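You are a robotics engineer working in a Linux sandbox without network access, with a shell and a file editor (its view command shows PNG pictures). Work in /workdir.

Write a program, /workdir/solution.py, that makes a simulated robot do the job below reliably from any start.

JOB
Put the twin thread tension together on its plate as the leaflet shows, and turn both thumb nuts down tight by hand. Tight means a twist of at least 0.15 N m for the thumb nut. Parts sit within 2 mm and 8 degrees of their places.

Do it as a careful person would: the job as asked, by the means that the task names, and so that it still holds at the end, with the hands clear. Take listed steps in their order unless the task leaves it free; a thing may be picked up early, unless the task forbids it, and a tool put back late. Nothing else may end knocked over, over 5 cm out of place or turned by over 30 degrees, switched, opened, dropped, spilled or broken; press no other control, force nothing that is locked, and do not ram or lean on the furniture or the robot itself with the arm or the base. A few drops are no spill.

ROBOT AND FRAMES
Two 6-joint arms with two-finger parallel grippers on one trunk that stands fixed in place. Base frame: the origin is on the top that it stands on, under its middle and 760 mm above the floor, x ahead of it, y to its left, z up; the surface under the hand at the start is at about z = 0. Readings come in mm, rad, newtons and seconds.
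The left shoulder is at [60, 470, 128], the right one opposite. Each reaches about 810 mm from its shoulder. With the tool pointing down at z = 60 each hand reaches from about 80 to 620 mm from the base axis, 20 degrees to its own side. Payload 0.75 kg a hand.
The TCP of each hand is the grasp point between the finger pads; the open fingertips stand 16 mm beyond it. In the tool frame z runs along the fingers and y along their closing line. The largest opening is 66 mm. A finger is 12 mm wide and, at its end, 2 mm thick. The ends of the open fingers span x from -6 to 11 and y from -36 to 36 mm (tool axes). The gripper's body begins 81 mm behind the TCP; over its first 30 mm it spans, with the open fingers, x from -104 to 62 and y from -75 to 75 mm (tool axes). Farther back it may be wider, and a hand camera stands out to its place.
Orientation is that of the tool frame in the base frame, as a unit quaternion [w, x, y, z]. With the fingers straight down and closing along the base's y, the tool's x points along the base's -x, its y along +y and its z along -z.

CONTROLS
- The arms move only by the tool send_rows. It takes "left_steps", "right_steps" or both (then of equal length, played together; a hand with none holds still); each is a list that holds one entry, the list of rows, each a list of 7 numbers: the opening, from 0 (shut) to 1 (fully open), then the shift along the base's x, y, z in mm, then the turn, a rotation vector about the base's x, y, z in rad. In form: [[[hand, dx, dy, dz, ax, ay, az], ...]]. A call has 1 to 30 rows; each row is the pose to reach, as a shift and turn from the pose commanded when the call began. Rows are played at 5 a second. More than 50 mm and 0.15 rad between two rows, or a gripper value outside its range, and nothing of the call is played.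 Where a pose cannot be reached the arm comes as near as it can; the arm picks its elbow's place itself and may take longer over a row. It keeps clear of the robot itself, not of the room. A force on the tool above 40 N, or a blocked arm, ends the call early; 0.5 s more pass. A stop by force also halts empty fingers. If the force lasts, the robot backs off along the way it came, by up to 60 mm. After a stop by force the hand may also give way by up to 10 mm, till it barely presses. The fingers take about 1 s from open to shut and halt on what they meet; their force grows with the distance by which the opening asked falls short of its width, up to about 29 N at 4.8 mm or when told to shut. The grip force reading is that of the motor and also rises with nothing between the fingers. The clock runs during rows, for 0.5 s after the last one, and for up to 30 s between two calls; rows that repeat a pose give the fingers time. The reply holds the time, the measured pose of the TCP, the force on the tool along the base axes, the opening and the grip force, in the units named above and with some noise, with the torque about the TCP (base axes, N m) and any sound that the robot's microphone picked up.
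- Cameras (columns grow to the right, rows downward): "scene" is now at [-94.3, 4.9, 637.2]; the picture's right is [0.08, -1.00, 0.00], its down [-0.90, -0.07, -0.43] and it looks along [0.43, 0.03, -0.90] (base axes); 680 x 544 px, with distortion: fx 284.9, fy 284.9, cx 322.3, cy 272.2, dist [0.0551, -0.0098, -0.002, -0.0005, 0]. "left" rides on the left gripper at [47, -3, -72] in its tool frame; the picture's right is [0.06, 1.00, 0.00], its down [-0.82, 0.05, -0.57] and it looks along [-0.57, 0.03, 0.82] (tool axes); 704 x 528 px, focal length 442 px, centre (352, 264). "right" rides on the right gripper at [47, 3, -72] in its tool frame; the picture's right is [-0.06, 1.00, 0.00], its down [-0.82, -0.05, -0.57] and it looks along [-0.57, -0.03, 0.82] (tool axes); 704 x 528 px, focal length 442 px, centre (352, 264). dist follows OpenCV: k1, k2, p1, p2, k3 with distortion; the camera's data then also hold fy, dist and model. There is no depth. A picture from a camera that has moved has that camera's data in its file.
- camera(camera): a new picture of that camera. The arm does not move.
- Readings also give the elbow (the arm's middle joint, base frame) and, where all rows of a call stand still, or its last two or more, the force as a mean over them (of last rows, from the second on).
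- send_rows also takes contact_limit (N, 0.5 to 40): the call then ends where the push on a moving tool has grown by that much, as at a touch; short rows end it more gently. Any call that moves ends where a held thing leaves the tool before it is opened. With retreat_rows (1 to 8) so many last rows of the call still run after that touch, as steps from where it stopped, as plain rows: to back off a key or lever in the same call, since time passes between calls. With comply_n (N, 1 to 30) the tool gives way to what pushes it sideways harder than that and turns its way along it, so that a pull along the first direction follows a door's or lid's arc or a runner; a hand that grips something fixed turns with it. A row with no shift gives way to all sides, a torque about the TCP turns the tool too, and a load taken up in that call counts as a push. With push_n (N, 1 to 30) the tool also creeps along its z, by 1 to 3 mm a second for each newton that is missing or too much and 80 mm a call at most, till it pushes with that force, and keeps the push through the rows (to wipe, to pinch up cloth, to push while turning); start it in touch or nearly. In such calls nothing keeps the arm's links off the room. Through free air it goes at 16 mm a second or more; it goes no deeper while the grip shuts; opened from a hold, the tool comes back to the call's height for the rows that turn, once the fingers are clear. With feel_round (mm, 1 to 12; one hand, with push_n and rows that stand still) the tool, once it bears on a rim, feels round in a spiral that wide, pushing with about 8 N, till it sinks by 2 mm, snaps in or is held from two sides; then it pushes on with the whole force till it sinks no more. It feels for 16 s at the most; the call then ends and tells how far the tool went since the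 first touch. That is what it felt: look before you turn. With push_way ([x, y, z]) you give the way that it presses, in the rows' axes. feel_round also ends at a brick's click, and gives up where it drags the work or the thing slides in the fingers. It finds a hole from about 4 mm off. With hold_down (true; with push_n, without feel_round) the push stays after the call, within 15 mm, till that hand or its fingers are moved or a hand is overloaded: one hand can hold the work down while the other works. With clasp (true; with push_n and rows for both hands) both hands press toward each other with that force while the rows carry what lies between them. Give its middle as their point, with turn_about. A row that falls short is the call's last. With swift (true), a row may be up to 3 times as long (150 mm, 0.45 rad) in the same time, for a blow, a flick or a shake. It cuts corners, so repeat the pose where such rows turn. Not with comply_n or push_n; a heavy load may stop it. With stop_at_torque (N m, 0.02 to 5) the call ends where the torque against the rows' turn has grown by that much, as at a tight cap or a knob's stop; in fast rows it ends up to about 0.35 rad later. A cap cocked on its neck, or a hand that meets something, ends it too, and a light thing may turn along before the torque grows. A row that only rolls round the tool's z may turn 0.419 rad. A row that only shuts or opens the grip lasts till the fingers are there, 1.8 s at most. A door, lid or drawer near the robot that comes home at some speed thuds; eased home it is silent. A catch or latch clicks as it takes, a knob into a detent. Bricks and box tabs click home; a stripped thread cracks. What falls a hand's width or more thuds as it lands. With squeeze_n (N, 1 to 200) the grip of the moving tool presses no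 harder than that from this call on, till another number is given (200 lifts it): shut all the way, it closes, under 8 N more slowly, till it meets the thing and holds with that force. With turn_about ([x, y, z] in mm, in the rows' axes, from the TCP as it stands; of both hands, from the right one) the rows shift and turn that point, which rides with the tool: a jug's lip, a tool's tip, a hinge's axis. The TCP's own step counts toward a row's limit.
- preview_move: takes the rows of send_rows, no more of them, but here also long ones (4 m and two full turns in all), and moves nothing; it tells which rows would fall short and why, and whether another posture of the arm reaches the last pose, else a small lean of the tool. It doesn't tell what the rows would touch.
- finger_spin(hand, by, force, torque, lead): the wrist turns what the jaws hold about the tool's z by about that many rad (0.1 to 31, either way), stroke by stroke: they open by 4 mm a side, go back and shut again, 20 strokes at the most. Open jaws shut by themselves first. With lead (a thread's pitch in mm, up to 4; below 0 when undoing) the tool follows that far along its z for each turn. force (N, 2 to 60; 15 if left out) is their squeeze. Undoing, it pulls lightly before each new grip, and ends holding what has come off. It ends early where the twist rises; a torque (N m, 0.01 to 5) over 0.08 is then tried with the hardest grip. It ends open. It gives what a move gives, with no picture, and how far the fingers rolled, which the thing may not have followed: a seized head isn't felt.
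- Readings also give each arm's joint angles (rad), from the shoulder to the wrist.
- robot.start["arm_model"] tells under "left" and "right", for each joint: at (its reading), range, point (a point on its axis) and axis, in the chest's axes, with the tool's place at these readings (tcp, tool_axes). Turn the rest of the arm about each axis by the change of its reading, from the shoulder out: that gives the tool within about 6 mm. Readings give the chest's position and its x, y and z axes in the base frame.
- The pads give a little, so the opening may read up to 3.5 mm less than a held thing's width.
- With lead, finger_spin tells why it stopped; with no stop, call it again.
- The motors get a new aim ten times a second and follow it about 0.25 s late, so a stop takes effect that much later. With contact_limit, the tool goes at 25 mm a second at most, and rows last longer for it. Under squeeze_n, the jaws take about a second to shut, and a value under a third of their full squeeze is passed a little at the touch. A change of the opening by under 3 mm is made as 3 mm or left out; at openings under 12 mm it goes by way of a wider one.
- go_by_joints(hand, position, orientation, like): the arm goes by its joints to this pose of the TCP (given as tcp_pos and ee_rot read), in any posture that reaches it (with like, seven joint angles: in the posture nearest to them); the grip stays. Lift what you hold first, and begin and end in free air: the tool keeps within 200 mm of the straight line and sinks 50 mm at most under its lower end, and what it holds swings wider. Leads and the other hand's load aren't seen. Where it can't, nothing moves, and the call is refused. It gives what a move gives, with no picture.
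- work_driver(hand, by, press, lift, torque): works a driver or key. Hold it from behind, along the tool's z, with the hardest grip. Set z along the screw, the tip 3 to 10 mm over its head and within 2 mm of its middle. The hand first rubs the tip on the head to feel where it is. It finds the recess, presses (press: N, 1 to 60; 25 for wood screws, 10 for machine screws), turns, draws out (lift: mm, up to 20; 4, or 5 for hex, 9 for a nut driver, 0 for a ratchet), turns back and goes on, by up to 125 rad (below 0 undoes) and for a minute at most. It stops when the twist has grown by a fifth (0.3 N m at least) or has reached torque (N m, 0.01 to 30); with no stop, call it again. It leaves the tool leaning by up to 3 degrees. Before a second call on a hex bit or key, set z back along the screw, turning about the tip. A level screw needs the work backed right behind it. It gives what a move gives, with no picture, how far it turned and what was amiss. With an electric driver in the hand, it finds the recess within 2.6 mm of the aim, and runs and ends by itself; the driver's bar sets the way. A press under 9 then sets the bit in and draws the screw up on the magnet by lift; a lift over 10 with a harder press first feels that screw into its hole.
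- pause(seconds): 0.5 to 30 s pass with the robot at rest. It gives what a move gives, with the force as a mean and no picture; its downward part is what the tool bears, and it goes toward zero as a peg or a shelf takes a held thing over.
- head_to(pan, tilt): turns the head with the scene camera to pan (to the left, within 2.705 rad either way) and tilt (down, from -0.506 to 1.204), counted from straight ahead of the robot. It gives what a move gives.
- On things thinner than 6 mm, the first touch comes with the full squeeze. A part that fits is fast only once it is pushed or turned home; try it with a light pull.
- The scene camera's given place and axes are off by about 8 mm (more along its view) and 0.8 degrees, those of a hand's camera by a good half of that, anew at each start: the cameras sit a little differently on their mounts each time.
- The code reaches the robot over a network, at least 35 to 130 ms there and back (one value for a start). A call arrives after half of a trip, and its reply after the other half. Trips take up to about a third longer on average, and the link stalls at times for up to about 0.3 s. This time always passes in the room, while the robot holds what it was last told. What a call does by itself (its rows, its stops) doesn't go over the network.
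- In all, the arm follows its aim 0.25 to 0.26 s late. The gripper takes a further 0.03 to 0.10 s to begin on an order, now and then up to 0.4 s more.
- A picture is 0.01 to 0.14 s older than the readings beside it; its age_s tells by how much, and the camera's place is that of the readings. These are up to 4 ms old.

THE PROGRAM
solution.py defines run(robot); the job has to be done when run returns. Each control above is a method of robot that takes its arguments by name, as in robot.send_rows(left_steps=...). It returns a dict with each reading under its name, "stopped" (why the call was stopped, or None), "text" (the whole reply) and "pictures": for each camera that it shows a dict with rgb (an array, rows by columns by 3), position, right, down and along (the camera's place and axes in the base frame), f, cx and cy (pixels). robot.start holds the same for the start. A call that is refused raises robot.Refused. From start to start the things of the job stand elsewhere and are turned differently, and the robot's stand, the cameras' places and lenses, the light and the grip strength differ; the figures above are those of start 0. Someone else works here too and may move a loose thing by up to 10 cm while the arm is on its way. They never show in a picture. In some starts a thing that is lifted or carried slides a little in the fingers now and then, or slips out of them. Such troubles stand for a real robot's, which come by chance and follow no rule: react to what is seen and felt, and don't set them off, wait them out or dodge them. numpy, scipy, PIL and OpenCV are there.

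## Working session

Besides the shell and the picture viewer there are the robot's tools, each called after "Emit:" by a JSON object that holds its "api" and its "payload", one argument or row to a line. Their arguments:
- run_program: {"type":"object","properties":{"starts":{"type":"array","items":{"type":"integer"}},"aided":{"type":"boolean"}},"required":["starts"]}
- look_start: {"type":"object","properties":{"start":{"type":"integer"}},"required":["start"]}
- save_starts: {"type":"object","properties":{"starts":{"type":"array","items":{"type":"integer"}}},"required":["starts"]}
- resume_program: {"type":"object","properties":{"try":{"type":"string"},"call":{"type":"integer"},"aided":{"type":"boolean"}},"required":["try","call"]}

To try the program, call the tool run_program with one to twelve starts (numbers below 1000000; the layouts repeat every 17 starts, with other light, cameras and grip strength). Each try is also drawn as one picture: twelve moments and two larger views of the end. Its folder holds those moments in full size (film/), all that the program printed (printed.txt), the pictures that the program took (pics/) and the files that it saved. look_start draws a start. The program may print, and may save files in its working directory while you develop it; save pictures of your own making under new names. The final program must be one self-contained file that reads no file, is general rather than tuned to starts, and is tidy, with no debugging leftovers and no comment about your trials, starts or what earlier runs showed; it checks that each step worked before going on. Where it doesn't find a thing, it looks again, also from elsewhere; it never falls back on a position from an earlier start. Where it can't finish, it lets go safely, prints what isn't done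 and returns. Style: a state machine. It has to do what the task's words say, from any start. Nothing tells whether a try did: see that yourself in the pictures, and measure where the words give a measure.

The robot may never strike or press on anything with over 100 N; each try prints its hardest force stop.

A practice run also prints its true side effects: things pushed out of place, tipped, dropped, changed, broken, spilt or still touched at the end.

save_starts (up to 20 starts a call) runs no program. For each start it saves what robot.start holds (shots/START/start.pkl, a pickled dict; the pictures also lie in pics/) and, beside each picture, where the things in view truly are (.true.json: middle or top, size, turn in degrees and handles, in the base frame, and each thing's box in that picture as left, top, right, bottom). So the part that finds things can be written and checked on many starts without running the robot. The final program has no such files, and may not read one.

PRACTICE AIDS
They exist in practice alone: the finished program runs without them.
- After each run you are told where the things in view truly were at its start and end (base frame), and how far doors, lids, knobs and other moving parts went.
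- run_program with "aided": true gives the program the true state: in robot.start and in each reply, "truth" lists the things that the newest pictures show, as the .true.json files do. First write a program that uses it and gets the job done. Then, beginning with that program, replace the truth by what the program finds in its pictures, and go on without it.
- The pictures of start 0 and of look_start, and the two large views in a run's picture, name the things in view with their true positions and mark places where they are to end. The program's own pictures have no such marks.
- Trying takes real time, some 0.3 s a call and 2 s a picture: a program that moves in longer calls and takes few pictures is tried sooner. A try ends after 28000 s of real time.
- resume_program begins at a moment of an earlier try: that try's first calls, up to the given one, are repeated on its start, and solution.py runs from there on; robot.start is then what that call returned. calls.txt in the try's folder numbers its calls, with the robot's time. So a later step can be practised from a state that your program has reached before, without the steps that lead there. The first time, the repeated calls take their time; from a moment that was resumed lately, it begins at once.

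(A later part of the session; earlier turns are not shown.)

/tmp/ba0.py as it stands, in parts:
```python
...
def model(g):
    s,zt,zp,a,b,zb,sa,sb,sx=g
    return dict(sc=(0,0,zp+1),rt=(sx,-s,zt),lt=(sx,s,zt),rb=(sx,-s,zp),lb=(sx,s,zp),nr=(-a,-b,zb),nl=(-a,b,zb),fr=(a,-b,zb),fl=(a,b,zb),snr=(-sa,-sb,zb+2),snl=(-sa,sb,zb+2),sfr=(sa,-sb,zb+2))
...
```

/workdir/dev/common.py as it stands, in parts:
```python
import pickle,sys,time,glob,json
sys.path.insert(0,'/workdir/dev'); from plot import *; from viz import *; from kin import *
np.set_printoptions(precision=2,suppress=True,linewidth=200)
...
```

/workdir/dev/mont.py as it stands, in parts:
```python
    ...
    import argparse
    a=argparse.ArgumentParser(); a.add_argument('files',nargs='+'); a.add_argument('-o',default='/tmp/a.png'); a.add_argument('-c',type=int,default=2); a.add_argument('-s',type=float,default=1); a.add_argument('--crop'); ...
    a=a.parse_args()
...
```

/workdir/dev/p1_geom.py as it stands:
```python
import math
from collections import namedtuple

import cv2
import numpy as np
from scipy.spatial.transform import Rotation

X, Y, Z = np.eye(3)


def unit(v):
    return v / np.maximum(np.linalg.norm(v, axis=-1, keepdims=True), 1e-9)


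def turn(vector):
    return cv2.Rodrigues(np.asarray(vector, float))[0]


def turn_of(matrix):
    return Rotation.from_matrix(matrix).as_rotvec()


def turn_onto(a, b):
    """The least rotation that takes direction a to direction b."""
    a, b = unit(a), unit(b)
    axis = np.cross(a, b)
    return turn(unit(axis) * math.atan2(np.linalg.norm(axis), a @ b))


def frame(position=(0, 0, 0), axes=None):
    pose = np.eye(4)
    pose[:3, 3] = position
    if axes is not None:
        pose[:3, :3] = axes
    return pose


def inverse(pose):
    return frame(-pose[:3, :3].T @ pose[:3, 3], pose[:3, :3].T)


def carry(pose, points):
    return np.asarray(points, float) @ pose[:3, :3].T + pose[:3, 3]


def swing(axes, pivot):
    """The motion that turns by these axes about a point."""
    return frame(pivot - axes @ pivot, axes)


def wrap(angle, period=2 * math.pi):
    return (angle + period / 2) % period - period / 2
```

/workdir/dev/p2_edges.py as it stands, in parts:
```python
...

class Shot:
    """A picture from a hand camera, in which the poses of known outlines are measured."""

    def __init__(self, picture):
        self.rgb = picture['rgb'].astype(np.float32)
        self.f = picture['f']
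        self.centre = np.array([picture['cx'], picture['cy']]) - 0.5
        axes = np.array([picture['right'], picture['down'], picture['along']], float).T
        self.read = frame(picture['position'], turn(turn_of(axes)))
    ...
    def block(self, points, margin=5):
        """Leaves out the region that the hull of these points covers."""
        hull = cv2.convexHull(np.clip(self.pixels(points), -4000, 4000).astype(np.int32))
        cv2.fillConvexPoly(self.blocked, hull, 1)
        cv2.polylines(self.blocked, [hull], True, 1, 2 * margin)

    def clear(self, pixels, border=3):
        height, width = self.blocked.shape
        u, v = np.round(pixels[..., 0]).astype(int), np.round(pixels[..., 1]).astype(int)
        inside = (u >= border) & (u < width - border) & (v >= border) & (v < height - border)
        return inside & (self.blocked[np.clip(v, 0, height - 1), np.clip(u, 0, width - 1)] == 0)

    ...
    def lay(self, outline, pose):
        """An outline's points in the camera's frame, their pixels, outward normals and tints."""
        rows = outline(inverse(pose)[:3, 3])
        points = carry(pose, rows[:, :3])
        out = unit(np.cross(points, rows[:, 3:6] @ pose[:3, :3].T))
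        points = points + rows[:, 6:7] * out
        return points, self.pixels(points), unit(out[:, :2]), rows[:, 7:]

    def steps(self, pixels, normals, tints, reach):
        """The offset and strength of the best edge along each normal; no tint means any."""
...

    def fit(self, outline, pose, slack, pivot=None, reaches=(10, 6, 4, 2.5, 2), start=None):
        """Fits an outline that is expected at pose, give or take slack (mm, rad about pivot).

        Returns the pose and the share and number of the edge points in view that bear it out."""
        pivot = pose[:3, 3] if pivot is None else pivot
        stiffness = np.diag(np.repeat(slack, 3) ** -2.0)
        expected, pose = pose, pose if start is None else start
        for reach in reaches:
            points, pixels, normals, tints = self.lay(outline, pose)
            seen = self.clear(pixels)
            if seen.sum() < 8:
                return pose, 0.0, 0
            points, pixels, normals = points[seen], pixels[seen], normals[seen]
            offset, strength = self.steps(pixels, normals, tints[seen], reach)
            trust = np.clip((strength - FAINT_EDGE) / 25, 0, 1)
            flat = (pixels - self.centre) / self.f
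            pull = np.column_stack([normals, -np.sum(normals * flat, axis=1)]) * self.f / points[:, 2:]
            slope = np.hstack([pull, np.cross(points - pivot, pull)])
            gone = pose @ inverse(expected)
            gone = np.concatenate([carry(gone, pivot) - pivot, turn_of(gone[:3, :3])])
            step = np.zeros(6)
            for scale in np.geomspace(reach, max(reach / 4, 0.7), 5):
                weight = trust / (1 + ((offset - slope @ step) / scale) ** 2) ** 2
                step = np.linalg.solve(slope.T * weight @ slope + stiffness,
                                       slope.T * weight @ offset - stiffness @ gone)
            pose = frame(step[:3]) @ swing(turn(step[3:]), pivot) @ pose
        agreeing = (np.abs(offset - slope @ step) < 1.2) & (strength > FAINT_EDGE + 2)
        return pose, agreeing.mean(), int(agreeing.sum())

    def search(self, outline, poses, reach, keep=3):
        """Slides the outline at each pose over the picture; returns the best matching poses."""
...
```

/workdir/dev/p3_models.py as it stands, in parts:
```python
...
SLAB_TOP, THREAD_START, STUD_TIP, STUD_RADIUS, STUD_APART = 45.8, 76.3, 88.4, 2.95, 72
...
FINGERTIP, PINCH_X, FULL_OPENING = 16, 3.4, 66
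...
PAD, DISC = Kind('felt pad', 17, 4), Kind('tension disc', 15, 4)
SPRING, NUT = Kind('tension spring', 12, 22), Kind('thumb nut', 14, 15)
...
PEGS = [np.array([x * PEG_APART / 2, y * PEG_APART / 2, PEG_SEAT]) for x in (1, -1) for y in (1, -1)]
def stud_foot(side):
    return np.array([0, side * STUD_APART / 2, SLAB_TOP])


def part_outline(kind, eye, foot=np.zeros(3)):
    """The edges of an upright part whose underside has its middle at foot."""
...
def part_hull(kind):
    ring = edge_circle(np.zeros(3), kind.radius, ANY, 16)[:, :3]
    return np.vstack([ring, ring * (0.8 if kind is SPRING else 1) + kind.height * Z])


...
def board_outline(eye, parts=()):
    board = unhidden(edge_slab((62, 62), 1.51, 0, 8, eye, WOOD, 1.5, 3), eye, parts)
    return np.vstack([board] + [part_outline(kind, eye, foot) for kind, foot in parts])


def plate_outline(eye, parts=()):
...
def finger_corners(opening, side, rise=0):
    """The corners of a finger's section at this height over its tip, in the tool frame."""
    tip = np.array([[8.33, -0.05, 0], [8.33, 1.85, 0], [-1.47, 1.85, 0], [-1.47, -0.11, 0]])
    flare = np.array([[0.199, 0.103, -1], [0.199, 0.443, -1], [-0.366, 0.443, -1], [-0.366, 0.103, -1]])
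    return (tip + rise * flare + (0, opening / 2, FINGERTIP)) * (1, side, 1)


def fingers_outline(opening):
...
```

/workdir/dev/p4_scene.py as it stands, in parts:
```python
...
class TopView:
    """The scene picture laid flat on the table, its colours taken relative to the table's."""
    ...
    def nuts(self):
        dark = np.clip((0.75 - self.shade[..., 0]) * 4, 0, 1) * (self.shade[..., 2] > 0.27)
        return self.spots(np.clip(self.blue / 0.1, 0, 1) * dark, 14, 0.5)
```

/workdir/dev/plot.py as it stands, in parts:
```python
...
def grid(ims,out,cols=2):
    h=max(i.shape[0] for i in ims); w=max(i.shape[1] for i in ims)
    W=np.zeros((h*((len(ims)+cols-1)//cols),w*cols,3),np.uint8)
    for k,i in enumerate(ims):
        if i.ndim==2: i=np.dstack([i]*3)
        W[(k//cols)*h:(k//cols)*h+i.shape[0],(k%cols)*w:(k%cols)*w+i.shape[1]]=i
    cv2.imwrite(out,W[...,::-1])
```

```bash
cd /workdir; cat > dev/p5_arm.py <<'EOF'


# ---------------------------------------------------------------- the arms

JOINTS = [0, 1, 3, 4, 5, 6]
BASE, SHOULDER, ELBOW, FOREARM, WRIST, ROLL = range(6)


class Trouble(Exception):
    """A step did not come off."""


def fingers_down(position, yaw=0.0, point=(0, 0, 0)):
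    """The tool pose that points straight down and has this point of the tool at position."""
    axes = turn(Z * yaw) @ np.diag([-1.0, 1, -1])
    return frame(position - axes @ point, axes)


class Chain:
    """The kinematics of an arm, from the robot's own model of it."""

    def __init__(self, model, chest):
        self.at, self.range = np.array(model['at'])[JOINTS], np.array(model['range'])[JOINTS]
        self.points = np.array(model['point'])[JOINTS] + chest
        self.axes = unit(np.array(model['axis'])[JOINTS])
        self.tool = frame(model['tcp'] + chest, turn(turn_of(np.transpose(model['tool_axes']))))

    def pose(self, angles, point=(0, 0, 0)):
        """The tool's pose, and how a point of it shifts and turns with each joint."""
        moved, pivots, axes = np.eye(4), [], []
        for pivot, axis, angle in zip(self.points, self.axes, angles - self.at):
            pivots.append(carry(moved, pivot))
            axes.append(moved[:3, :3] @ axis)
            moved = moved @ swing(turn(axis * angle), pivot)
        pose = moved @ self.tool
        return pose, np.hstack([np.cross(axes, carry(pose, point) - pivots), axes]).T

    def solve(self, goal, angles):
        """The joint angles for a pose, in the posture nearest to the given angles."""
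        for _ in range(30):
            pose, slopes = self.pose(angles)
            miss = np.concatenate([goal[:3, 3] - pose[:3, 3], turn_of(goal[:3, :3] @ pose[:3, :3].T)])
            step = np.linalg.lstsq(slopes, miss, rcond=1e-5)[0]
            angles = angles + step / max(1, np.abs(step).max() / 0.4)
            if np.abs(step).max() < 1e-5:
                break
        return angles


class Arm:
    """One arm with its camera. Poses are in the base frame as this arm's camera has taught it."""
    SLACK = np.array([2, 12, 10, 3, 6, 2]) / 1000

    def __init__(self, robot, name, side):
        self.robot, self.name, self.side = robot, name, side
        self.chain = Chain(robot.start['arm_model'][name], np.array(robot.start['chest position']))
        self.slack, self.bias = np.zeros(6), np.zeros(6)
        self.doubt = np.diag(np.array([0, 0.015, 0.02, 0.035, 0.035, 0]) ** 2)
        self.opening = FULL_OPENING
        self.note(robot.start)
        self.mount = inverse(self.pose) @ Shot(robot.start['pictures'][name]).read
        self.taught_at = self.angles

    def note(self, reply):
        read = frame(reply[self.name + '_tcp_pos'],
                     Rotation.from_quat(np.roll(reply[self.name + '_ee_rot'], -1)).as_matrix())
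        self.angles = self.chain.solve(read, np.array(reply[self.name + '_joint angles'])[JOINTS])
        self.width = reply[self.name + '_gripper_width']
        self.force = np.array(reply[self.name + '_wrist_force'])
        self.reply = reply

    @property
    def pose(self):
        return self.chain.pose(self.angles + self.bias)[0]

    # -- moving

    def play(self, path, rest=1, **options):
        """Follows a path of joint angles, leading each joint by the slack that its friction leaves."""
        path, later = [self.angles] + path[:28 - rest], path[28 - rest:]
        start, slack, rows = self.chain.pose(self.angles + self.slack)[0], self.slack, []
        for angles, ahead in zip(path, path[1:] + path[-1:]):
            slack = np.clip(slack + 10 * (ahead - angles), -self.SLACK, self.SLACK)
            aim = self.chain.pose(angles + slack)[0]
            rows.append([self.opening / FULL_OPENING, *(aim[:3, 3] - start[:3, 3]),
                         *turn_of(aim[:3, :3] @ start[:3, :3].T)])
        rows = np.array(rows + rows[-1:] * rest).tolist()
        self.note(self.robot.send_rows(**{self.name + '_steps': [rows]}, **options))
        self.slack = np.clip(slack + path[-1] - self.angles, -self.SLACK, self.SLACK)
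        if self.reply['stopped']:
            self.slack = np.zeros(6)
            raise Trouble(f'the {self.name} arm was stopped: {self.reply["stopped"]}')
        if later:
            self.play(later, rest, **options)

    def move(self, *goals, step=25, **options):
        """Goes along straight lines through these poses."""
        here, angles, path = self.pose, self.angles + self.bias, []
        for goal in goals:
            shift, twist = goal[:3, 3] - here[:3, 3], turn_of(goal[:3, :3] @ here[:3, :3].T)
            count = 1 + int(max(np.linalg.norm(shift) / step, np.linalg.norm(twist) / 0.09))
            for share in np.arange(1, count + 1) / count:
                between = frame(here[:3, 3] + share * shift, turn(share * twist) @ here[:3, :3])
                angles = self.chain.solve(between, angles)
                path.append(angles - self.bias)
            here = goal
        self.play(path, **options)

    def nudge(self, joints, axes, shift, point, **options):
        """Shifts a point of the tool along some base axes, using as many joints and no others."""
        slopes = self.chain.pose(self.angles + self.bias, point)[1]
        angles = self.angles.copy()
        angles[joints] += np.linalg.solve(slopes[np.ix_(axes, joints)], shift)
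        self.play([angles], **options)

    def settle(self, goal, point, across, below, above):
        """Brings a point of the tool to its place at goal, within these distances (mm)."""
        for _ in range(16):
            miss = carry(goal, point) - carry(self.pose, point)
            aside = np.linalg.norm(miss[:2])
            if aside > 4 or abs(miss[2]) > 7 or np.linalg.norm(np.cross(goal[:3, 2], self.pose[:3, 2])) > 0.03:
                self.move(goal, step=8)
            elif not -above < miss[2] < below:
                self.nudge([SHOULDER], [2], miss[2:], point)
            elif aside > across:
                self.nudge([BASE, WRIST], [0, 1], miss[:2], point)
            else:
                return True
        return False

    def set_fingers(self, opening, **options):
        self.opening = opening
        self.play([], rest=5, **options)

    # -- seeing

    def calibrate(self):
        """Finds how the camera sits on the hand from the edges of the open fingers."""
        shot, expected = self.snap(), inverse(self.mount)
        outline = lambda eye: fingers_outline(self.width)
        starts = shot.search(outline, [frame(Z * dz) @ expected for dz in range(-9, 10, 3)], 70)
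        pose, share, _ = max((shot.fit(outline, expected, (6, 0.03), np.zeros(3), WIDE_REACHES, start)
                              for start in starts), key=lambda fit: fit[2])
        if share < 0.7:
            raise Trouble(f'the {self.name} camera does not show its fingers')
        self.mount = inverse(pose)

    def snap(self):
        return Shot(self.robot.camera(camera=self.name)['pictures'][self.name])

    def look(self):
        shot = self.snap()
        for side in (1, -1):
            finger = np.vstack([finger_corners(self.width, side, rise) for rise in (0, 70)])
            shot.block(carry(inverse(self.mount), finger))
        return shot

    def measure(self, shot, outline, expected, slack, pivot=(0, 0, 0), starts=None, reach=0):
        """The pose of an outline that is expected at a pose, and how well the picture bears it out."""
        eye = self.pose @ self.mount
        expected = inverse(eye) @ expected
        starts = [expected @ start for start in starts or [np.eye(4)]]
        if reach:
            starts = shot.search(outline, starts, reach)
        pivot = carry(expected, pivot)
        pose, share, count = max((shot.fit(outline, expected, slack, pivot, start=start) for start in starts),
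                                 key=lambda fit: fit[2])
        return eye @ pose, share, count

    def learn(self, level):
        """Corrects the joints' offsets by the measured pose of a thing that stands on the table."""
        seen = inverse(self.pose) @ level
        self.doubt = self.doubt + np.diag([0, 1, 1, 1, 1, 0]) * 1e-4 * np.sum((self.angles - self.taught_at) ** 2)
        slopes = self.chain.pose(self.angles + self.bias, seen[:3, 3])[1][2:5]
        miss = np.array([-level[2, 3], *turn_of(turn_onto(level[:3, 2], Z))[:2]])
        noise = np.diag([1.5, 0.006, 0.006]) ** 2
        gain = self.doubt @ slopes.T @ np.linalg.inv(slopes @ self.doubt @ slopes.T + noise)
        self.bias, self.doubt = self.bias + gain @ miss, self.doubt - gain @ slopes @ self.doubt
        self.taught_at = self.angles
        return self.pose @ seen
EOF
python - <<'EOF'
import re
p='/workdir/dev/p2_edges.py'; s=open(p).read()
s=s.replace("class Shot:","WIDE_REACHES = (16, 12, 8, 6, 4, 2.5, 2)\n\n\nclass Shot:")
s=s.replace("reaches=(10, 6, 4, 2.5, 2)","reaches=WIDE_REACHES")
open(p,'w').write(s)
EOF
cat > dev/p9_debug.py <<'EOF'


import pickle, json, sys
np.set_printoptions(precision=2, suppress=True, linewidth=220)
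LOG = dict(moves=[], fits=[], shots=[])
CALLS = [0]
class Spy:
    def __init__(s, r): s.r = r; s.start = r.start; s.Refused = r.Refused; s.truth = None
    def __getattr__(s, n):
        f = getattr(s.r, n)
        def g(**k):
            CALLS[0] += 1
            out = f(**k)
            if out.get('truth'): s.truth = out['truth']
            if n not in ('send_rows', 'camera'): print(f'   #{CALLS[0]} {n}', {a: b for a, b in k.items() if 'steps' not in a}, '->', ' | '.join(l for l in out['text'].split('\n') if not l.startswith(('left_', 'right_', 'chest', 'head', 'clock')))[:600])
            elif n == 'send_rows':
                extra = [l for l in out['text'].split('\n') if l and not l.startswith(('left_', 'right_', 'chest', 'head', 'clock'))]
                if extra and (out['stopped'] or len(extra) > 1 or 'rows' not in extra[0][:40]): print(f'   #{CALLS[0]}', ' | '.join(extra)[:500])
            return out
        return g
_play = Arm.play
def play(self, path, rest=1, **o):
    q0, s0, p0 = self.angles, self.slack, self.pose
    if len(path) > 28 - rest: return _play(self, path, rest, **o)
    try: _play(self, path, rest, **o)
    finally:
        want = path[-1] if path else q0
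        e = self.pose[:3, 3] - self.chain.pose(want + self.bias)[0][:3, 3]
        LOG['moves'].append(dict(call=CALLS[0], arm=self.name, q0=q0, s0=s0, want=want, got=self.angles, n=len(path), force=self.force, prev=path[-2] if len(path) > 1 else q0))
        print(f'   #{CALLS[0]} {self.name[0]} n={len(path)} want', np.round((want - q0) * 1000).astype(int), 'err', np.round((self.angles - want) * 1000).astype(int), 'mm', e, 'at', np.round(self.pose[:3, 3], 1), 'F', self.force, 'w', self.width, self.reply[self.name + '_grip_force'])
Arm.play = play
_snap = Arm.snap
def snap(self):
    s = _snap(self); s.call = CALLS[0]; s.k = 0
    LOG['shots'].append(dict(call=s.call, arm=self.name, pose=self.pose, mount=self.mount, width=self.width, read=s.read, angles=self.angles, bias=self.bias, truth=self.robot.truth))
    return s
Arm.snap = snap
_measure = Arm.measure
def measure(self, shot, outline, expected, *a, **k):
    pose, share, count = _measure(self, shot, outline, expected, *a, **k)
    T = inverse(self.pose @ self.mount) @ pose
    print(f'   #{shot.call} fit {share:.2f}/{count} at', pose[:3, 3], 'moved', pose[:3, 3] - expected[:3, 3], 'tilt', pose[:2, 2] * 57.3)
    pts, px, n, t = shot.lay(outline, T)
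    state = np.zeros(len(px), int)
    if len(px):
        off, st = shot.steps(px, n, t, 2.5); state = np.where(shot.clear(px), np.where((np.abs(off) < 1.2) & (st > 5), 1, 2), 0)
    LOG['fits'].append(dict(call=shot.call, arm=self.name, T=T, px=px.astype(np.float32), state=state, share=share, count=count, expected=inverse(self.pose @ self.mount) @ expected, blocked=np.packbits(shot.blocked), tag=TAG[0]))
    return pose, share, count
Arm.measure = measure
TAG = ['']
_run = run
def run(robot):
    try: _run(Spy(robot))
    finally:
        import gzip
        pickle.dump(LOG, gzip.open('log.pkl.gz', 'wb'))
EOF
cat > dev/show.py <<'EOF'
import sys,gzip,pickle,glob,argparse
sys.path.insert(0,'/workdir/dev'); from plot import *
a=argparse.ArgumentParser(); a.add_argument('run'); a.add_argument('calls',nargs='*',type=int); a.add_argument('-c',type=int,default=2); a.add_argument('-s',type=float,default=1); a.add_argument('--crop'); a.add_argument('--raw',action='store_true'); a.add_argument('-o',default='/tmp/a.png'); a.add_argument('--all',action='store_true')
a=a.parse_args(); run=sorted(glob.glob(f'/workdir/runs/{a.run}*'))[0]
L=pickle.load(gzip.open(run+'/log.pkl.gz')); ims=[]
for c in a.calls or [s['call'] for s in L['shots']]:
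    im=cv2.imread(glob.glob(f'{run}/pics/{c:03d}_*.png')[0])[...,::-1]; s=a.s
    im=np.ascontiguousarray(cv2.resize(im,None,fx=s,fy=s,interpolation=cv2.INTER_CUBIC if s>1 else cv2.INTER_AREA))
    for f in L['fits']:
        if f['call']!=c or a.raw or (f['share']<0.3 and not a.all): continue
        for p,k in zip(f['px'],f['state']):
            if np.abs(p).max()<3000: cv2.circle(im,tuple(np.round(((p+0.5)*s-0.5)*16).astype(int)),int(16*max(1,s*0.5)),[(0,0,255),(0,220,0),(255,0,0)][k],-1,cv2.LINE_AA,4)
    if a.crop:
        x0,y0,x1,y1=[int(int(v)*s) for v in a.crop.split(',')]; im=np.ascontiguousarray(im[y0:y1,x0:x1])
    cv2.putText(im,str(c),(4,16),0,0.6,(255,0,255),2); ims.append(im)
grid(ims,a.o,a.c)
EOF
cat > dev/e5.py <<'EOF'


def lifted(pose, height):
    return frame(Z * height) @ pose


def run(robot):
    arms = [Arm(robot, 'left', 1), Arm(robot, 'right', -1)]
    park = lambda a: fingers_down(np.array([220, a.side * 370, 200.]))
    for a in arms:
        a.move(park(a)); a.calibrate()
    top = TopView(robot.camera(camera='scene')['pictures']['scene'])
    plate0, boards = top.plate(), sorted(top.boards(), key=lambda b: -b[1, 3])
    print(plate0[:3, 3], [b[:3, 3] for b in boards], top.nuts())
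    for a, board in zip(arms, boards):
        foot = stud_foot(a.side); tip = foot + (STUD_TIP - SLAB_TOP) * Z
        a.move(fingers_down(carry(plate0, foot * [1, 0.6, 0]) + [-25, 0, 175]))
        starts = [frame(Z * dz, turn(Z * y)) for dz in (-12, 0, 12) for y in (-0.06, 0, 0.06)]
        plate, sh, n = a.measure(a.look(), plate_outline, plate0, (20, 0.08), (0, 0, 150), starts, 130)
        plate = a.learn(plate); print('bias', a.bias * 57.3, plate[:3, 3], plate[:2, 2] * 57.3)
        stack = []
        for kind in (PAD, DISC, DISC, SPRING):
            print('=====', a.name, kind.name); TAG[0] = kind.name + ' board'
            a.move(fingers_down(board[:3, 3] * [1, 1, 0] + [-45, 0, 170]))
            shot = a.look()
            board, sh, n = a.measure(shot, board_outline, board, (20, 0.08), (0, 0, 150), starts, 130)
            parts = []
            for peg in PEGS:
                for k in (PAD, DISC, SPRING):
                    p, sh, n = a.measure(shot, lambda e: part_outline(k, e), board @ frame(peg), (1.5, 0.005), reach=0)
                    if sh > 0.7 and n > 20: parts.append((sh, k, peg))
            parts = [max([p for p in parts if p[2] is peg], key=lambda p: p[0])[1:] for peg in PEGS if any(p[2] is peg for p in parts)]
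            print([(k.name, p) for k, p in parts])
            board, sh, n = a.measure(shot, lambda e: board_outline(e, parts), board, (5, 0.03))
            board = a.learn(board); print('bias', a.bias * 57.3, board[:3, 3], board[:2, 2] * 57.3)
            part = board @ frame([p for k, p in parts if k is kind][0])
            pinch = np.array([PINCH_X, 0, FINGERTIP - 2.5])
            outline = lambda e: part_outline(kind, e)
            a.opening = 2 * kind.radius + 16; TAG[0] = kind.name + ' peg'
            a.move(lifted(fingers_down(part[:3, 3], 0, pinch), kind.height + 45), lifted(fingers_down(part[:3, 3], 0, pinch), kind.height + 18))
            part, sh, n = a.measure(a.look(), outline, part, (5, 0.005), reach=30)
            a.settle(lifted(fingers_down(part[:3, 3], 0, pinch), 3), pinch, 2, 4, 4)
            part, sh, n = a.measure(a.look(), outline, part, (3, 0.005))
            print('settled', a.settle(fingers_down(part[:3, 3], 0, pinch), pinch, 0.6, 2.5, 1.2))
            a.set_fingers(0, squeeze_n=10); TAG[0] = kind.name + ' held'
            part, sh, n = a.measure(a.look(), outline, part, (2, 0.05))
            grip = inverse(a.pose) @ part; print('grip', grip[:3, 3], grip[:2, 2] * 57.3)
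            a.move(lifted(a.pose, 20), step=5)
            over = fingers_down(carry(plate, tip) + 25 * Z, 0, grip[:3, 3])
            a.move(lifted(a.pose, over[2, 3] - a.pose[2, 3]), over)
            for height, across, below, above in ((8, 1.5, 2, 4), (2.5, 0.5, 1.5, 2), (2.5, 0.4, 1.7, 2.5), (None,) * 4):
                shot = a.look(); TAG[0] = kind.name + ' held'
                part, sh, n = a.measure(shot, outline, a.pose @ grip, (2, 0.05))
                grip = inverse(a.pose) @ part; print('grip', grip[:3, 3], grip[:2, 2] * 57.3)
                shot.block(carry(inverse(a.mount) @ grip, part_hull(kind))); TAG[0] = 'plate'
                plate, sh, n = a.measure(shot, lambda e: plate_outline(e, stack), plate, (5, 0.02) if height == 8 else (1.5, 0.006), tip, reach=40 if height == 8 else 0)
                print('OFFSET', carry(inverse(plate), part[:3, 3]) - tip)
                if height is None: break
                goal = fingers_down(np.zeros(3)); goal = frame(axes=turn_onto((goal @ grip)[:3, 2], plate[:3, 2])) @ goal
                goal = frame(carry(plate, tip + height * Z) - carry(goal, grip[:3, 3])) @ goal
                print('settled', a.settle(goal, grip[:3, 3], across, below, above))
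            off = carry(inverse(plate), carry(a.pose, grip[:3, 3])) - tip
            a.nudge([SHOULDER], [2], [-off[2] - 6], grip[:3, 3])
            shot = a.look(); TAG[0] = kind.name + ' held'
            part, sh, n = a.measure(shot, outline, a.pose @ grip, (2, 0.05))
            grip = inverse(a.pose) @ part; print('grip', grip[:3, 3], grip[:2, 2] * 57.3)
            shot.block(carry(inverse(a.mount) @ grip, part_hull(kind))); TAG[0] = 'plate'
            plate, sh, n = a.measure(shot, lambda e: plate_outline(e, stack), plate, (1.5, 0.006), tip)
            off = carry(inverse(plate), part[:3, 3]) - tip; print('ENGAGED', off)
            seat = foot + Z * sum(k.height for k, _ in stack)
            goal = frame(carry(plate, seat + 6 * Z) - part[:3, 3]) @ a.pose
            a.move(goal, step=4)
            shot = a.look(); TAG[0] = kind.name + ' held'
            part, sh, n = a.measure(shot, outline, a.pose @ grip, (2, 0.05))
            grip = inverse(a.pose) @ part; print('grip', grip[:3, 3], grip[:2, 2] * 57.3)
            a.set_fingers(2 * kind.radius + 12)
            a.move(lifted(a.pose, 65), step=12); TAG[0] = kind.name + ' seated'
            stack.append((kind, seat))
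            shot = a.look()
            plate, sh, n = a.measure(shot, lambda e: plate_outline(e, stack), plate, (3, 0.015), tip)
            p, sh, n = a.measure(shot, outline, plate @ frame(seat), (2, 0.01))
            print('SEATED', carry(inverse(plate), p[:3, 3]) - seat)
            plate = a.learn(plate)
            a.opening = 66
        a.move(park(a))
EOF
cat > dev/build.sh <<'EOF'
#!/bin/bash
cd /workdir/dev; cat p1_geom.py p2_edges.py p3_models.py p4_scene.py p5_arm.py "$@" > ../solution.py; python -c "import ast;ast.parse(open('/workdir/solution.py').read())"
EOF
chmod +x dev/build.sh; dev/build.sh e5.py p9_debug.py
```

```text
(no output)
```

Emit:
{"api": "run_program", "payload": {
  "starts": [0],
  "aided": true
}}

```text
start 0: the program ran to its end; ended at 423 s after 327 calls; force stops 0; side effects: none; picture: runs/007_start0/film.png
truly, at the start (base frame, mm): felt pad middle [163.0, 237.0, 24.0], turned -92.0 degrees; tension disc middle [165.0, 307.0, 24.0], turned -92.0 degrees; tension disc middle [233.0, 235.0, 24.0], turned -92.0 degrees; tension spring middle [235.0, 305.0, 33.0], turned -92.0 degrees; felt pad middle [263.0, -183.0, 24.0], turned -76.0 degrees; tension disc middle [178.0, -133.0, 24.0], turned -76.0 degrees; tension disc middle [246.0, -115.0, 24.0], turned -76.0 degrees; tension spring middle [195.0, -200.0, 33.0], turned -76.0 degrees; thumb nut middle [133.0, 111.0, 8.0], turned 0.0 degrees; thumb nut middle [153.0, -292.0, 8.0], turned 61.0 degrees; leaflet middle [457.0, 20.0, 133.0], turned -99.0 degrees; peg board middle [220.0, -158.0, 14.0], turned -76.0 degrees; peg board middle [199.0, 271.0, 14.0], turned -92.0 degrees
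truly, at the end (base frame, mm): felt pad middle [230.0, 66.0, 48.0], turned -93.0 degrees; tension disc middle [230.0, 66.0, 56.0], turned -94.0 degrees; tension disc middle [230.0, 66.0, 52.0], turned -94.0 degrees; tension spring middle [43.0, 57.0, 10.0], turned 0.0 degrees; felt pad middle [230.0, -5.0, 48.0], turned -76.0 degrees; tension disc middle [230.0, -5.0, 56.0], turned -76.0 degrees; thumb nut middle [133.0, 111.0, 8.0], turned 0.0 degrees; thumb nut middle [153.0, -292.0, 8.0], turned 61.0 degrees; peg board middle [199.0, 271.0, 14.0], turned -92.0 degrees; peg board middle [220.0, -158.0, 14.0], turned -75.0 degrees; large red heel lift middle [187.0, -630.0, 23.0], turned -90.0 degrees; leaflet middle [399.0, -640.0, 133.0], turned -90.0 degrees; large brown heel lift middle [185.0, -720.0, 23.0], turned -90.0 degrees; lift board middle [188.0, -720.0, 10.0], turned -90.0 degrees; leaflet middle [457.0, 20.0, 133.0], turned -99.0 degrees
 6 0 0 0 0] err [-1 -7  3  0 -6 -4] mm [0.58 0.42 2.39] at [243.7  -4.  103.8] F [-1.  -1.2  0.2] w 22.1 8.2
settled False
   #317 fit 0.63/36 at [241.12  -4.31  91.17] moved [-0.    0.02  0.04] tilt [ 3.23 -0.05]
grip [-0.99 -0.34 12.83] [12.7   0.25]
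   #317 fit 0.61/106 at [235.79  30.45  -2.06] moved [0.87 0.38 0.05] tilt [2.22 0.11]
OFFSET [0.79 1.03 4.9 ]
   #318 right joints allow a turn about the tool's z of: [1.92, -4.014]
   #318 r n=1 want [1 0 0 0 6 0] err [0 2 1 0 0 3] mm [-0.   -0.22 -1.01] at [242.9  -5.2 102.9] F [-0.1  1.   1.3] w 22.1 8.3
settled True
   #319 fit 0.65/37 at [240.24  -5.63  90.45] moved [-0.01 -0.01  0.11] tilt [3.41 0.48]
grip [-0.95 -0.35 12.73] [12.75  0.32]
   #319 fit 0.70/117 at [236.55  30.55  -1.62] moved [0.77 0.09 0.44] tilt [ 1.29 -0.  ]
OFFSET [ 0.73 -0.2   3.73]
   #320 right joints allow a turn about the tool's z of: [1.92, -4.014]
   #320 r n=1 want [ 0 20  0  0  0  0] err [  1 -14   6   0  -3  -2] mm [-0.45 -0.32  4.99] at [242.2  -6.1  98.2] F [ 0.  -0.8  3.4] w 22.1 7.9
   #321 fit 0.61/35 at [238.95  -5.65  86.31] moved [-0.52  0.92  0.6 ] tilt [ 3.63 -1.57]
grip [-0.29  0.57 12.29] [12.77 -2.19]
   #321 fit 0.67/103 at [236.59  30.85  -1.19] moved [0.04 0.31 0.42] tilt [ 1.05 -0.34]
ENGAGED [-0.16  0.01 -0.66]
   #322 right joints allow a turn about the tool's z of: [1.92, -4.014]
   #322 r n=6 want [  1  18  50   1 -65 -16] err [ 1 -2  9  4 -6  1] mm [-1.41 -0.15 -1.2 ] at [240.5  -6.1  73. ] F [3.3 5.2 9.7] w 21.6 8.6
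   #323 fit 0.44/24 at [237.3   -5.12  60.13] moved [ 0.09  0.52 -1.05] tilt [ 5.35 -4.16]
grip [-0.68  1.1  13.26] [11.26 -4.71]
   #324 right joints allow a turn about the tool's z of: [1.92, -4.014]
   #324 r n=0 want [0 0 0 0 0 0] err [-1  3  5  0 -4 -7] mm [ 0.3  -0.83 -2.92] at [240.8  -6.9  70.1] F [2.7 4.4 4.4] w 35.4 0.0
   #325 right joints allow a turn about the tool's z of: [1.92, -4.014]
   #325 r n=6 want [   0  -36 -155    1  185   48] err [ 2 21  0  1 -2  6] mm [ -0.92   0.91 -10.15] at [239.9  -6.  125. ] F [ 0.2 -0.7 -5.7] w 35.4 0.1
   #326 fit 0.69/152 at [237.2   31.35  -0.7 ] moved [0.61 0.5  0.49] tilt [ 0.17 -0.32]
   #326 fit 0.48/23 at [239.56  -5.68  57.24] moved [ 1.34 -0.71  0.34] tilt [ 0.19 -0.34]
SEATED [ 1.32 -0.74  0.35]
   #327 right joints allow a turn about the tool's z of: [2.443, -3.491]
   #327 r n=15 want [ -541 -1208  1198  -253  -157  -545] err [-14 -16 -41  18  45 -23] mm [-1.92 -0.21 15.28] at [ 218.1 -370.2  215.3] F [7.  6.6 2.8] w 65.6 0.1
```

```bash
cd /workdir; grep -v "joints allow" runs/007_start0/printed.txt | cut -c1-190 | sed -n 1,135p
```

```text
   #1 l n=8 want [-296 -519  825   -1 -315 -294] err [-8 -7  0  0  7 -4] mm [-0.8  2.3  1.2] at [219.2 372.3 201.2] F [ 6.8 -5.1  4.7] w 65.9 0.0
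   #3 r n=14 want [ -400 -1231  1687    -1  -469  -399] err [ -4 -19 -14   4  23  -2] mm [-2.7 -1.8  7.6] at [ 217.3 -371.8  207.6] F [6.7 5.3 2.9] w 65.9 0.0
[220.  22.   0.] [array([185., 255.,   0.]), array([ 218.51, -165.28,    0.  ])] [array([ 156., -300.,    0.]), array([126., 100.,   0.])]
   #6 l n=14 want [ 715  882 -850    0  -33  711] err [ 5 -3 11 -4 -8  3] mm [-1.46  0.61 -2.3 ] at [193.   44.2 172.7] F [-4.1 13.4 -4.9] w 65.9 0.1
   #7 fit 0.99/387 at [219.48  18.64   1.84] moved [-0.52 -3.36  1.84] tilt [1.42 2.15]
bias [ 0.    0.06  0.22 -1.94  1.31  0.  ] [228.4   31.98   0.28] [0.04 0.05]
===== left felt pad
   #8 l n=9 want [ -56 -717  825   38 -136  -54] err [11 -5 -4 -8 14 10] mm [-1.42  1.54  2.3 ] at [138.6 256.5 172.3] F [ 2.  -9.9  0.9] w 65.9 0.1
   #9 fit 0.95/156 at [196.94 271.26   1.53] moved [11.94 16.26  1.53] tilt [-0.16  0.22]
   #9 fit 0.37/23 at [236.47 299.09  23.41] moved [ 2.21 -4.7  -0.1 ] tilt [-0.15  0.22]
   #9 fit 0.45/29 at [235.79 303.69  24.26] moved [ 1.53 -0.11  0.75] tilt [-0.14  0.23]
   #9 fit 0.93/63 at [234.24 303.74  21.81] moved [-0.02 -0.06 -1.7 ] tilt [-0.2   0.18]
   #9 fit 0.15/9 at [231.67 236.88  24.98] moved [2.34 2.92 1.21] tilt [-0.15  0.23]
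   #9 fit 0.98/63 at [228.55 234.04  23.25] moved [-0.78  0.07 -0.52] tilt [-0.16  0.21]
   #9 fit 0.31/21 at [226.13 234.7   21.69] moved [-3.2   0.74 -2.08] tilt [-0.2   0.22]
   #9 fit 0.21/13 at [167.38 310.4   24.8 ] moved [2.95 1.68 1.51] tilt [-0.16  0.22]
   #9 fit 0.95/61 at [163.9  308.15  23.26] moved [-0.54 -0.57 -0.03] tilt [-0.2   0.23]
   #9 fit 0.41/27 at [161.83 306.99  22.52] moved [-2.6  -1.73 -0.77] tilt [-0.17  0.22]
   #9 fit 1.00/62 at [159.61 238.88  21.86] moved [ 0.11 -0.01 -1.69] tilt [-0.13  0.21]
   #9 fit 0.34/22 at [156.85 238.06  23.21] moved [-2.65 -0.83 -0.34] tilt [-0.18  0.22]
   #9 fit 0.19/12 at [156.7  234.45  23.32] moved [-2.8  -4.45 -0.23] tilt [-0.16  0.19]
[('tension spring', array([35., 35., 22.])), ('tension disc', array([ 35., -35.,  22.])), ('tension disc', array([-35.,  35.,  22.])), ('felt pad', array([-35., -35.,  22.]))]
   #9 fit 0.93/373 at [197.28 271.26   0.2 ] moved [ 0.34 -0.   -1.33] tilt [-0.85 -0.04]
bias [ 0.    0.18  0.06 -1.28  1.57  0.  ] [193.   270.62  -0.13] [-0.17 -0.02]
   #10 l n=6 want [ -58  250  198   -3 -457  -57] err [  2 -15   6   0   9   1] mm [-1.69  2.46  2.29] at [157.4 240.5  59.5] F [-0.1 -0.9  6.4] w 50.0 0.0
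   #11 fit 1.00/62 at [157.72 239.04  21.24] moved [ 2.05  1.   -0.51] tilt [-0.09 -0.01]
   #12 l n=3 want [-12  63  26   0 -88 -11] err [-1 -1 10  2 -9 -2] mm [-0.83  1.85 -2.08] at [160.3 240.9  35.7] F [-1.6 -1.4  6.6] w 50.0 0.1
   #13 l n=1 want [ 0  0  0  0 -9  0] err [-4  4  1  0 -9 -4] mm [ 1.42 -0.4  -1.19] at [162.5 238.8  34.5] F [ 0.  -2.8  4.1] w 50.0 0.1
   #14 fit 1.00/63 at [157.97 239.25  21.49] moved [0.25 0.21 0.25] tilt [0.02 0.01]
   #15 l n=1 want [3 0 0 0 5 0] err [-4  0  3  1 -5 -2] mm [ 0.65  0.42 -0.57] at [162.  239.8  33.9] F [ 1.9 -1.6  3.6] w 50.0 0.0
   #16 l n=1 want [3 0 0 0 0 0] err [-2 -1  1  0  0  1] mm [ 0.36  0.58 -0.1 ] at [161.7 240.   33.8] F [ 1.4 -0.3  1.9] w 50.0 0.1
   #17 l n=1 want [ 2  0  0  0 -2  0] err [ 5  0  0 -5  0  5] mm [-0.46 -0.25 -0.1 ] at [160.9 239.2  33.7] F [0.2 2.1 2.9] w 50.0 0.1
settled True
   #18 l n=0 want [0 0 0 0 0 0] err [-1  2 -1  5 -4  0] mm [-0.04 -1.   -0.23] at [160.8 238.2  33.5] F [ 0.9 -0.8  6.4] w 33.5 8.5
   #19 fit 0.92/47 at [157.98 238.04  21.55] moved [ 0.01 -1.21  0.06] tilt [0.62 0.26]
grip [ 2.9   0.04 11.9 ] [-0.87 -0.58]
   #20 l n=5 want [  0 -51 -31   0  82   0] err [-1  7  2 -2  6  2] mm [-0.63  2.44 -2.32] at [160.2 240.6  51.1] F [ 0.7 -1.9 -8.2] w 33.5 9.0
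   #21 l n=11 want [   7  457 -872   -1  415    8] err [ 0  2  4  0 -4  0] mm [-0.05  0.21 -2.04] at [232.6  68.2 123.5] F [-4.8 12.8 -2.7] w 33.5 8.0
   #22 fit 0.88/46 at [229.74  68.28 111.45] moved [ 0.09  0.02 -0.16] tilt [ 0.86 -0.72]
grip [ 2.81  0.06 12.06] [-0.83 -0.64]
   #22 fit 0.94/212 at [224.37  33.15   0.26] moved [-4.04  1.17 -0.02] tilt [ 0.72 -0.08]
OFFSET [ 2.89 -0.62 22.8 ]
   #23 l n=2 want [  5   0  52   2 -63   4] err [ 1  2  5  5 -2 -4] mm [-1.6   0.57 -2.29] at [227.9  69.6 106.5] F [ 1.9 -2.1  4.6] w 33.5 8.4
   #24 l n=1 want [ 0 -5  0  0  0  0] err [ 1  6  1 -1  0  1] mm [-0.53  0.3  -2.76] at [227.4  69.8 106. ] F [ 0.3  0.5 -1.7] w 33.5 8.4
   #25 l n=1 want [ 0 -6  0  0  0  0] err [ 0  6  1  3 -1  1] mm [-0.46 -0.08 -2.78] at [227.   69.6 106. ] F [-0.3 -0.1 -2.9] w 33.5 8.0
   #26 l n=1 want [ 0 -6  0  0  0  0] err [ 1  6  1 -3 -3 -1] mm [ 0.45 -0.18 -2.58] at [227.5  69.3 106.2] F [  6.2 -13.1   1. ] w 33.5 8.1
   #27 l n=1 want [ 0 -6  0  0  0  0] err [-1  6 -1  1  4 -1] mm [-0.25  0.62 -2.28] at [227.3  69.8 106.5] F [ 1.3 -5.2 -5.4] w 33.5 8.2
   #28 l n=1 want [ 0 -5  0  0  0  0] err [ 1 -2  1 -1 -1  1] mm [-0.13 -0.01  0.49] at [227.2  69.7 109.2] F [ 2.5 -6.4 -4. ] w 33.5 8.7
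   #29 l n=1 want [-4  0  0  0 -7  0] err [ 2  0 -1  0  3  3] mm [-0.7   0.03  0.25] at [228.8  69.2 109.5] F [ 1.6 -2.8 -3.9] w 33.5 8.6
settled True
   #30 fit 0.88/46 at [225.96  69.06  97.45] moved [-0.01 -0.    0.01] tilt [0.82 0.36]
grip [ 2.82  0.06 12.05] [-0.89 -0.6 ]
   #30 fit 0.96/169 at [224.19  32.72   0.15] moved [-0.18 -0.43 -0.11] tilt [ 0.71 -0.12]
OFFSET [-0.5   0.55  8.84]
   #31 l n=1 want [ 0 15  0  0  0  0] err [ -1 -14  -1   2 -10  -2] mm [ 1.   -2.3   6.38] at [229.6  67.2 109.5] F [-1.5  2.6  2. ] w 33.5 8.3
   #32 l n=1 want [ 0 15  0  0  0  0] err [ 0 -2  0 -1  0  0] mm [0.22 0.13 0.86] at [229.7  67.6 104. ] F [-2.3  3.2  1.4] w 33.5 8.7
   #33 l n=1 want [0 0 0 0 5 0] err [ 0 -2  3 -1 -5  0] mm [ 0.22 -0.05 -0.07] at [229.4  68.5 103.9] F [ 0.4 -0.3  1. ] w 33.5 8.8
settled True
   #34 fit 0.92/48 at [226.6   68.43  91.89] moved [-0.01 -0.    0.01] tilt [0.95 0.1 ]
grip [ 2.83  0.06 12.04] [-0.89 -0.63]
   #34 fit 0.97/155 at [224.37  32.72   0.24] moved [0.18 0.   0.09] tilt [ 0.69 -0.07]
OFFSET [ 0.1  -0.17  3.22]
settled True
   #35 fit 0.92/48 at [226.6   68.42  91.89] moved [-0. -0.  0.] tilt [0.96 0.11]
grip [ 2.83  0.06 12.03] [-0.91 -0.63]
   #35 fit 0.97/155 at [224.44  32.67   0.32] moved [ 0.07 -0.06  0.07] tilt [ 0.63 -0.04]
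OFFSET [ 0.13 -0.16  3.17]
   #36 l n=1 want [ 0 21  0  0  0  0] err [  0 -13   2   1   4  -2] mm [-0.47  0.76  5.36] at [228.7  69.8 100.1] F [-0.5  2.4  5.9] w 33.5 8.1
   #37 fit 0.94/48 at [225.82  69.85  88.11] moved [-0.   -0.04  0.02] tilt [ 1.36 -0.59]
grip [ 2.84  0.01 12.01] [-0.96 -0.64]
   #37 fit 0.96/137 at [223.88  32.54   0.24] moved [-0.56 -0.13 -0.07] tilt [ 0.79 -0.1 ]
ENGAGED [-0.41  1.46 -0.58]
   #38 l n=10 want [   2   47   55    0 -103    1] err [-2  2  2  2 -2 -1] mm [ 0.2   0.68 -1.45] at [228.8  69.1  62.6] F [ 3.1 -3.3 17. ] w 33.2 7.7
   #39 fit 0.78/38 at [225.88  69.11  51.2 ] moved [ 0.04 -0.02  0.56] tilt [-0.26  0.85]
grip [ 2.8  -0.01 11.45] [0.82 0.9 ]
   #40 l n=0 want [0 0 0 0 0 0] err [-1 -3  4 -7 13 -2] mm [0.13 4.31 0.12] at [228.9  73.4  62.7] F [ 0.   9.4 19. ] w 43.7 0.0
   #41 l n=6 want [   0  -71 -120    0  191    1] err [  0  24   5   8 -10   6] mm [ -1.37  -1.09 -11.85] at [227.6  72.3 115.9] F [ 0.5  0.6 -7.3] w 46.2 0.0
   #42 fit 0.80/212 at [223.8   32.84   0.25] moved [-0.07  0.3   0.01] tilt [0.86 0.08]
   #42 fit 0.87/54 at [226.13  69.4   45.41] moved [ 0.55  0.5  -0.57] tilt [0.81 0.1 ]
SEATED [ 0.55  0.52 -0.56]
===== left tension disc
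   #43 l n=9 want [ -13 -768  683    1   50  -16] err [ 10  -4 -24   0  18  16] mm [-1.14 -2.82  7.94] at [146.9 267.8 177.9] F [ 3.4 -8.8  1.7] w 65.9 0.1
   #44 fit 0.98/160 at [197.2  271.03   1.73] moved [4.2  0.41 1.87] tilt [-0.08  0.05]
   #44 fit 0.34/21 at [233.29 304.22  22.95] moved [-1.24  0.7  -0.81] tilt [-0.07  0.06]
   #44 fit 0.41/26 at [235.91 305.89  24.78] moved [1.37 2.37 1.02] tilt [-0.07  0.07]
   #44 fit 0.93/63 at [234.43 303.52  22.18] moved [-0.1   0.   -1.58] tilt [-0.12  0.03]
   #44 fit 0.16/10 at [228.71 234.94  23.02] moved [-0.93  1.25 -0.8 ] tilt [-0.08  0.05]
   #44 fit 1.00/64 at [228.85 233.84  23.37] moved [-0.79  0.15 -0.45] tilt [-0.09  0.04]
   #44 fit 0.42/28 at [226.17 234.83  21.41] moved [-3.47  1.14 -2.41] tilt [-0.13  0.06]
   #44 fit 0.18/11 at [167.39 311.65  25.24] moved [2.69 3.24 1.59] tilt [-0.08  0.06]
   #44 fit 0.98/63 at [164.13 308.01  23.76] moved [-0.57 -0.4   0.11] tilt [-0.11  0.06]
   #44 fit 0.42/27 at [161.74 309.79  23.12] moved [-2.96  1.38 -0.53] tilt [-0.08  0.08]
   #44 fit 0.13/8 at [161.31 232.5   25.05] moved [ 1.5  -6.08  1.34] tilt [-0.08  0.05]
   #44 fit 0.17/11 at [160.6  230.58  25.37] moved [ 0.79 -8.    1.65] tilt [-0.08  0.05]
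   #44 fit 0.27/17 at [160.45 238.83  23.79] moved [0.64 0.25 0.08] tilt [-0.08  0.06]
[('tension spring', array([35., 35., 22.])), ('tension disc', array([ 35., -35.,  22.])), ('tension disc', array([-35.,  35.,  22.]))]
   #44 fit 0.96/329 at [197.39 271.01   0.67] moved [ 0.19 -0.01 -1.07] tilt [-0.87 -0.22]
bias [ 0.    0.29 -0.03 -1.23  1.45  0.  ] [192.98 269.75  -0.02] [-0.19 -0.06]
   #45 l n=8 want [-211  411   49  -13 -452 -218] err [ -5 -22  15  -1   7 -13] mm [-1.8   5.3   2.75] at [227.1 237.7  60.3] F [ 1.5 -0.1  5.7] w 45.1 0.0
   #46 fit 0.98/63 at [228.07 236.09  21.46] moved [ 2.61  3.66 -0.59] tilt [-0.16 -0.05]
   #47 l n=3 want [-10  62  19   1 -81  -2] err [-3  3 16  2 -3 -3] mm [-2.95  5.1  -4.49] at [228.5 241.2  33.5] F [ 0.5 -1.1  5.4] w 45.1 0.1
   #48 l n=1 want [  3  -3 -16  -2   3   3] err [-6  3  9  4  5 -7] mm [-1.96  4.4  -2.99] at [229.5 240.5  35. ] F [-1.   2.  -6.4] w 45.1 0.1
   #49 l n=1 want [ 6 -3 -9 -4 -5  7] err [  0   2   7  -3 -11   7] mm [-0.02  0.78 -2.09] at [231.4 236.9  35.9] F [ 0.6  0.2 -5.3] w 45.1 0.1
   #50 fit 1.00/64 at [228.32 236.53  21.29] moved [ 0.26  0.44 -0.16] tilt [-0.17  0.03]
settled True
   #51 l n=0 want [0 0 0 0 0 0] err [ -1  -1  -6   5   3 -10] mm [ 0.89 -1.9   1.75] at [232.3 235.   37.6] F [-0.2  2.   0.2] w 29.4 7.6
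   #52 fit 1.00/50 at [229.03 234.94  22.27] moved [ 0.7  -1.59  0.97] tilt [-0.53  0.4 ]
grip [ 3.36  0.07 15.34] [0.34 0.03]
   #53 l n=5 want [  0 -45 -29   0  74   0] err [ 0  4  0 -2 -7  4] mm [ 1.   -0.66 -1.21] at [233.3 234.3  56.4] F [ 1.1 -0.1 -8.2] w 29.4 8.0
   #54 l n=10 want [ 228  340 -728    0  398  227] err [ 4  8 -8 -5  1  6] mm [-0.13 -2.01 -1.36] at [232.2  66.8 127.5] F [-4.4 12.9 -2.7] w 29.4 8.4
   #55 fit 1.00/50 at [228.81  66.95 112.23] moved [-0.07 -0.    0.12] tilt [ 0.29 -0.27]
grip [ 3.43  0.07 15.22] [-0.49 -0.07]
   #55 fit 0.85/194 at [224.19  31.56  -0.08] moved [-3.27 -1.32 -0.19] tilt [0.75 0.12]
OFFSET [ 2.07 -0.76 24.04]
   #56 l n=3 want [ -1   6  46  10 -55  -4] err [ 1  6  0  2 -4  2] mm [-0.38 -1.13 -2.61] at [229.7  66.6 108.8] F [ 0.  -1.9  4.1] w 29.4 8.7
   #57 l n=1 want [ 0 -6  0  0  0  0] err [ 0  7  0  0 -1  0] mm [ 0.15  0.1  -2.91] at [229.9  66.6 108.5] F [ 1.2 -3.4 -0.7] w 29.4 8.1
   #58 l n=1 want [ 0 -7  0  0  0  0] err [-1  6  2  3 -2 -1] mm [-0.36  0.11 -3.13] at [229.6  66.6 108.3] F [ 3.8 -9.5  0. ] w 29.4 8.8
   #59 l n=1 want [ 0 -7  0  0  0  0] err [ 0  6  4 -2 -4  1] mm [ 0.05  0.62 -3.92] at [229.6  67.1 107.5] F [  6.1 -13.    0.4] w 29.4 8.2
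   #60 l n=1 want [ 0 -9  0  0  0  0] err [-1  2  0  1  5 -1] mm [-0.26  1.04 -0.94] at [229.5  68.  110.5] F [  4.7 -10.8  -0.7] w 29.4 8.0
settled True
   #61 fit 1.00/50 at [225.92  67.93  95.29] moved [-0.   -0.01 -0.01] tilt [0.94 0.21]
grip [ 3.43  0.06 15.23] [-0.54 -0.17]
   #61 fit 0.96/164 at [224.42  31.69  -0.25] moved [ 0.23  0.13 -0.16] tilt [0.83 0.02]
OFFSET [-0.9   0.19  7.17]
   #62 l n=1 want [ 0 11  0  0  0  0] err [  0 -12   2   0  -5   0] mm [ 0.48 -0.5   4.67] at [229.8  67.7 110.5] F [-2.1  4.7 -0.7] w 29.4 8.6
   #63 l n=1 want [ 0 11  0  0  0  0] err [ 0 -3 -2  1  3  0] mm [-0.12  0.02  1.8 ] at [229.6  67.9 107.6] F [-3.   5.7 -0.3] w 29.4 7.5
   #64 l n=1 want [-1  0  0  0 -2  0] err [ 1  2 -1  0 -4  0] mm [ 0.03 -1.04 -0.73] at [230.3  66.7 106.9] F [-2.3  1.2  1.7] w 29.4 7.9
   #65 l n=1 want [-1  0  0  0  5  0] err [-1  0  1  1  1  2] mm [ 0.02  0.5  -0.36] at [230.3  68.2 106.5] F [-2.   3.4  0.7] w 29.4 8.6
   #66 l n=1 want [ 0  0  0  0 -2  0] err [ 1  0  1 -4 -4  3] mm [ 0.41 -0.52 -0.12] at [230.7  67.2 106.4] F [-0.7  0.7  2.6] w 29.4 8.2
   #67 l n=1 want [1 0 0 0 3 0] err [-1  2  1  2  0 -1] mm [-0.04  0.2  -0.88] at [230.2  67.9 105.5] F [ 2.1 -0.9  1.5] w 29.4 7.7
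settled True
   #68 fit 0.72/36 at [225.78  67.82  91.12] moved [-0.88 -0.11  0.79] tilt [-0.93 -0.5 ]
grip [ 4.32 -0.05 14.45] [ 1.45 -0.53]
   #68 fit 0.97/153 at [224.4   31.81  -0.18] moved [-0.02  0.11  0.07] tilt [ 0.86 -0.06]
OFFSET [-1.02  0.09  2.87]
```

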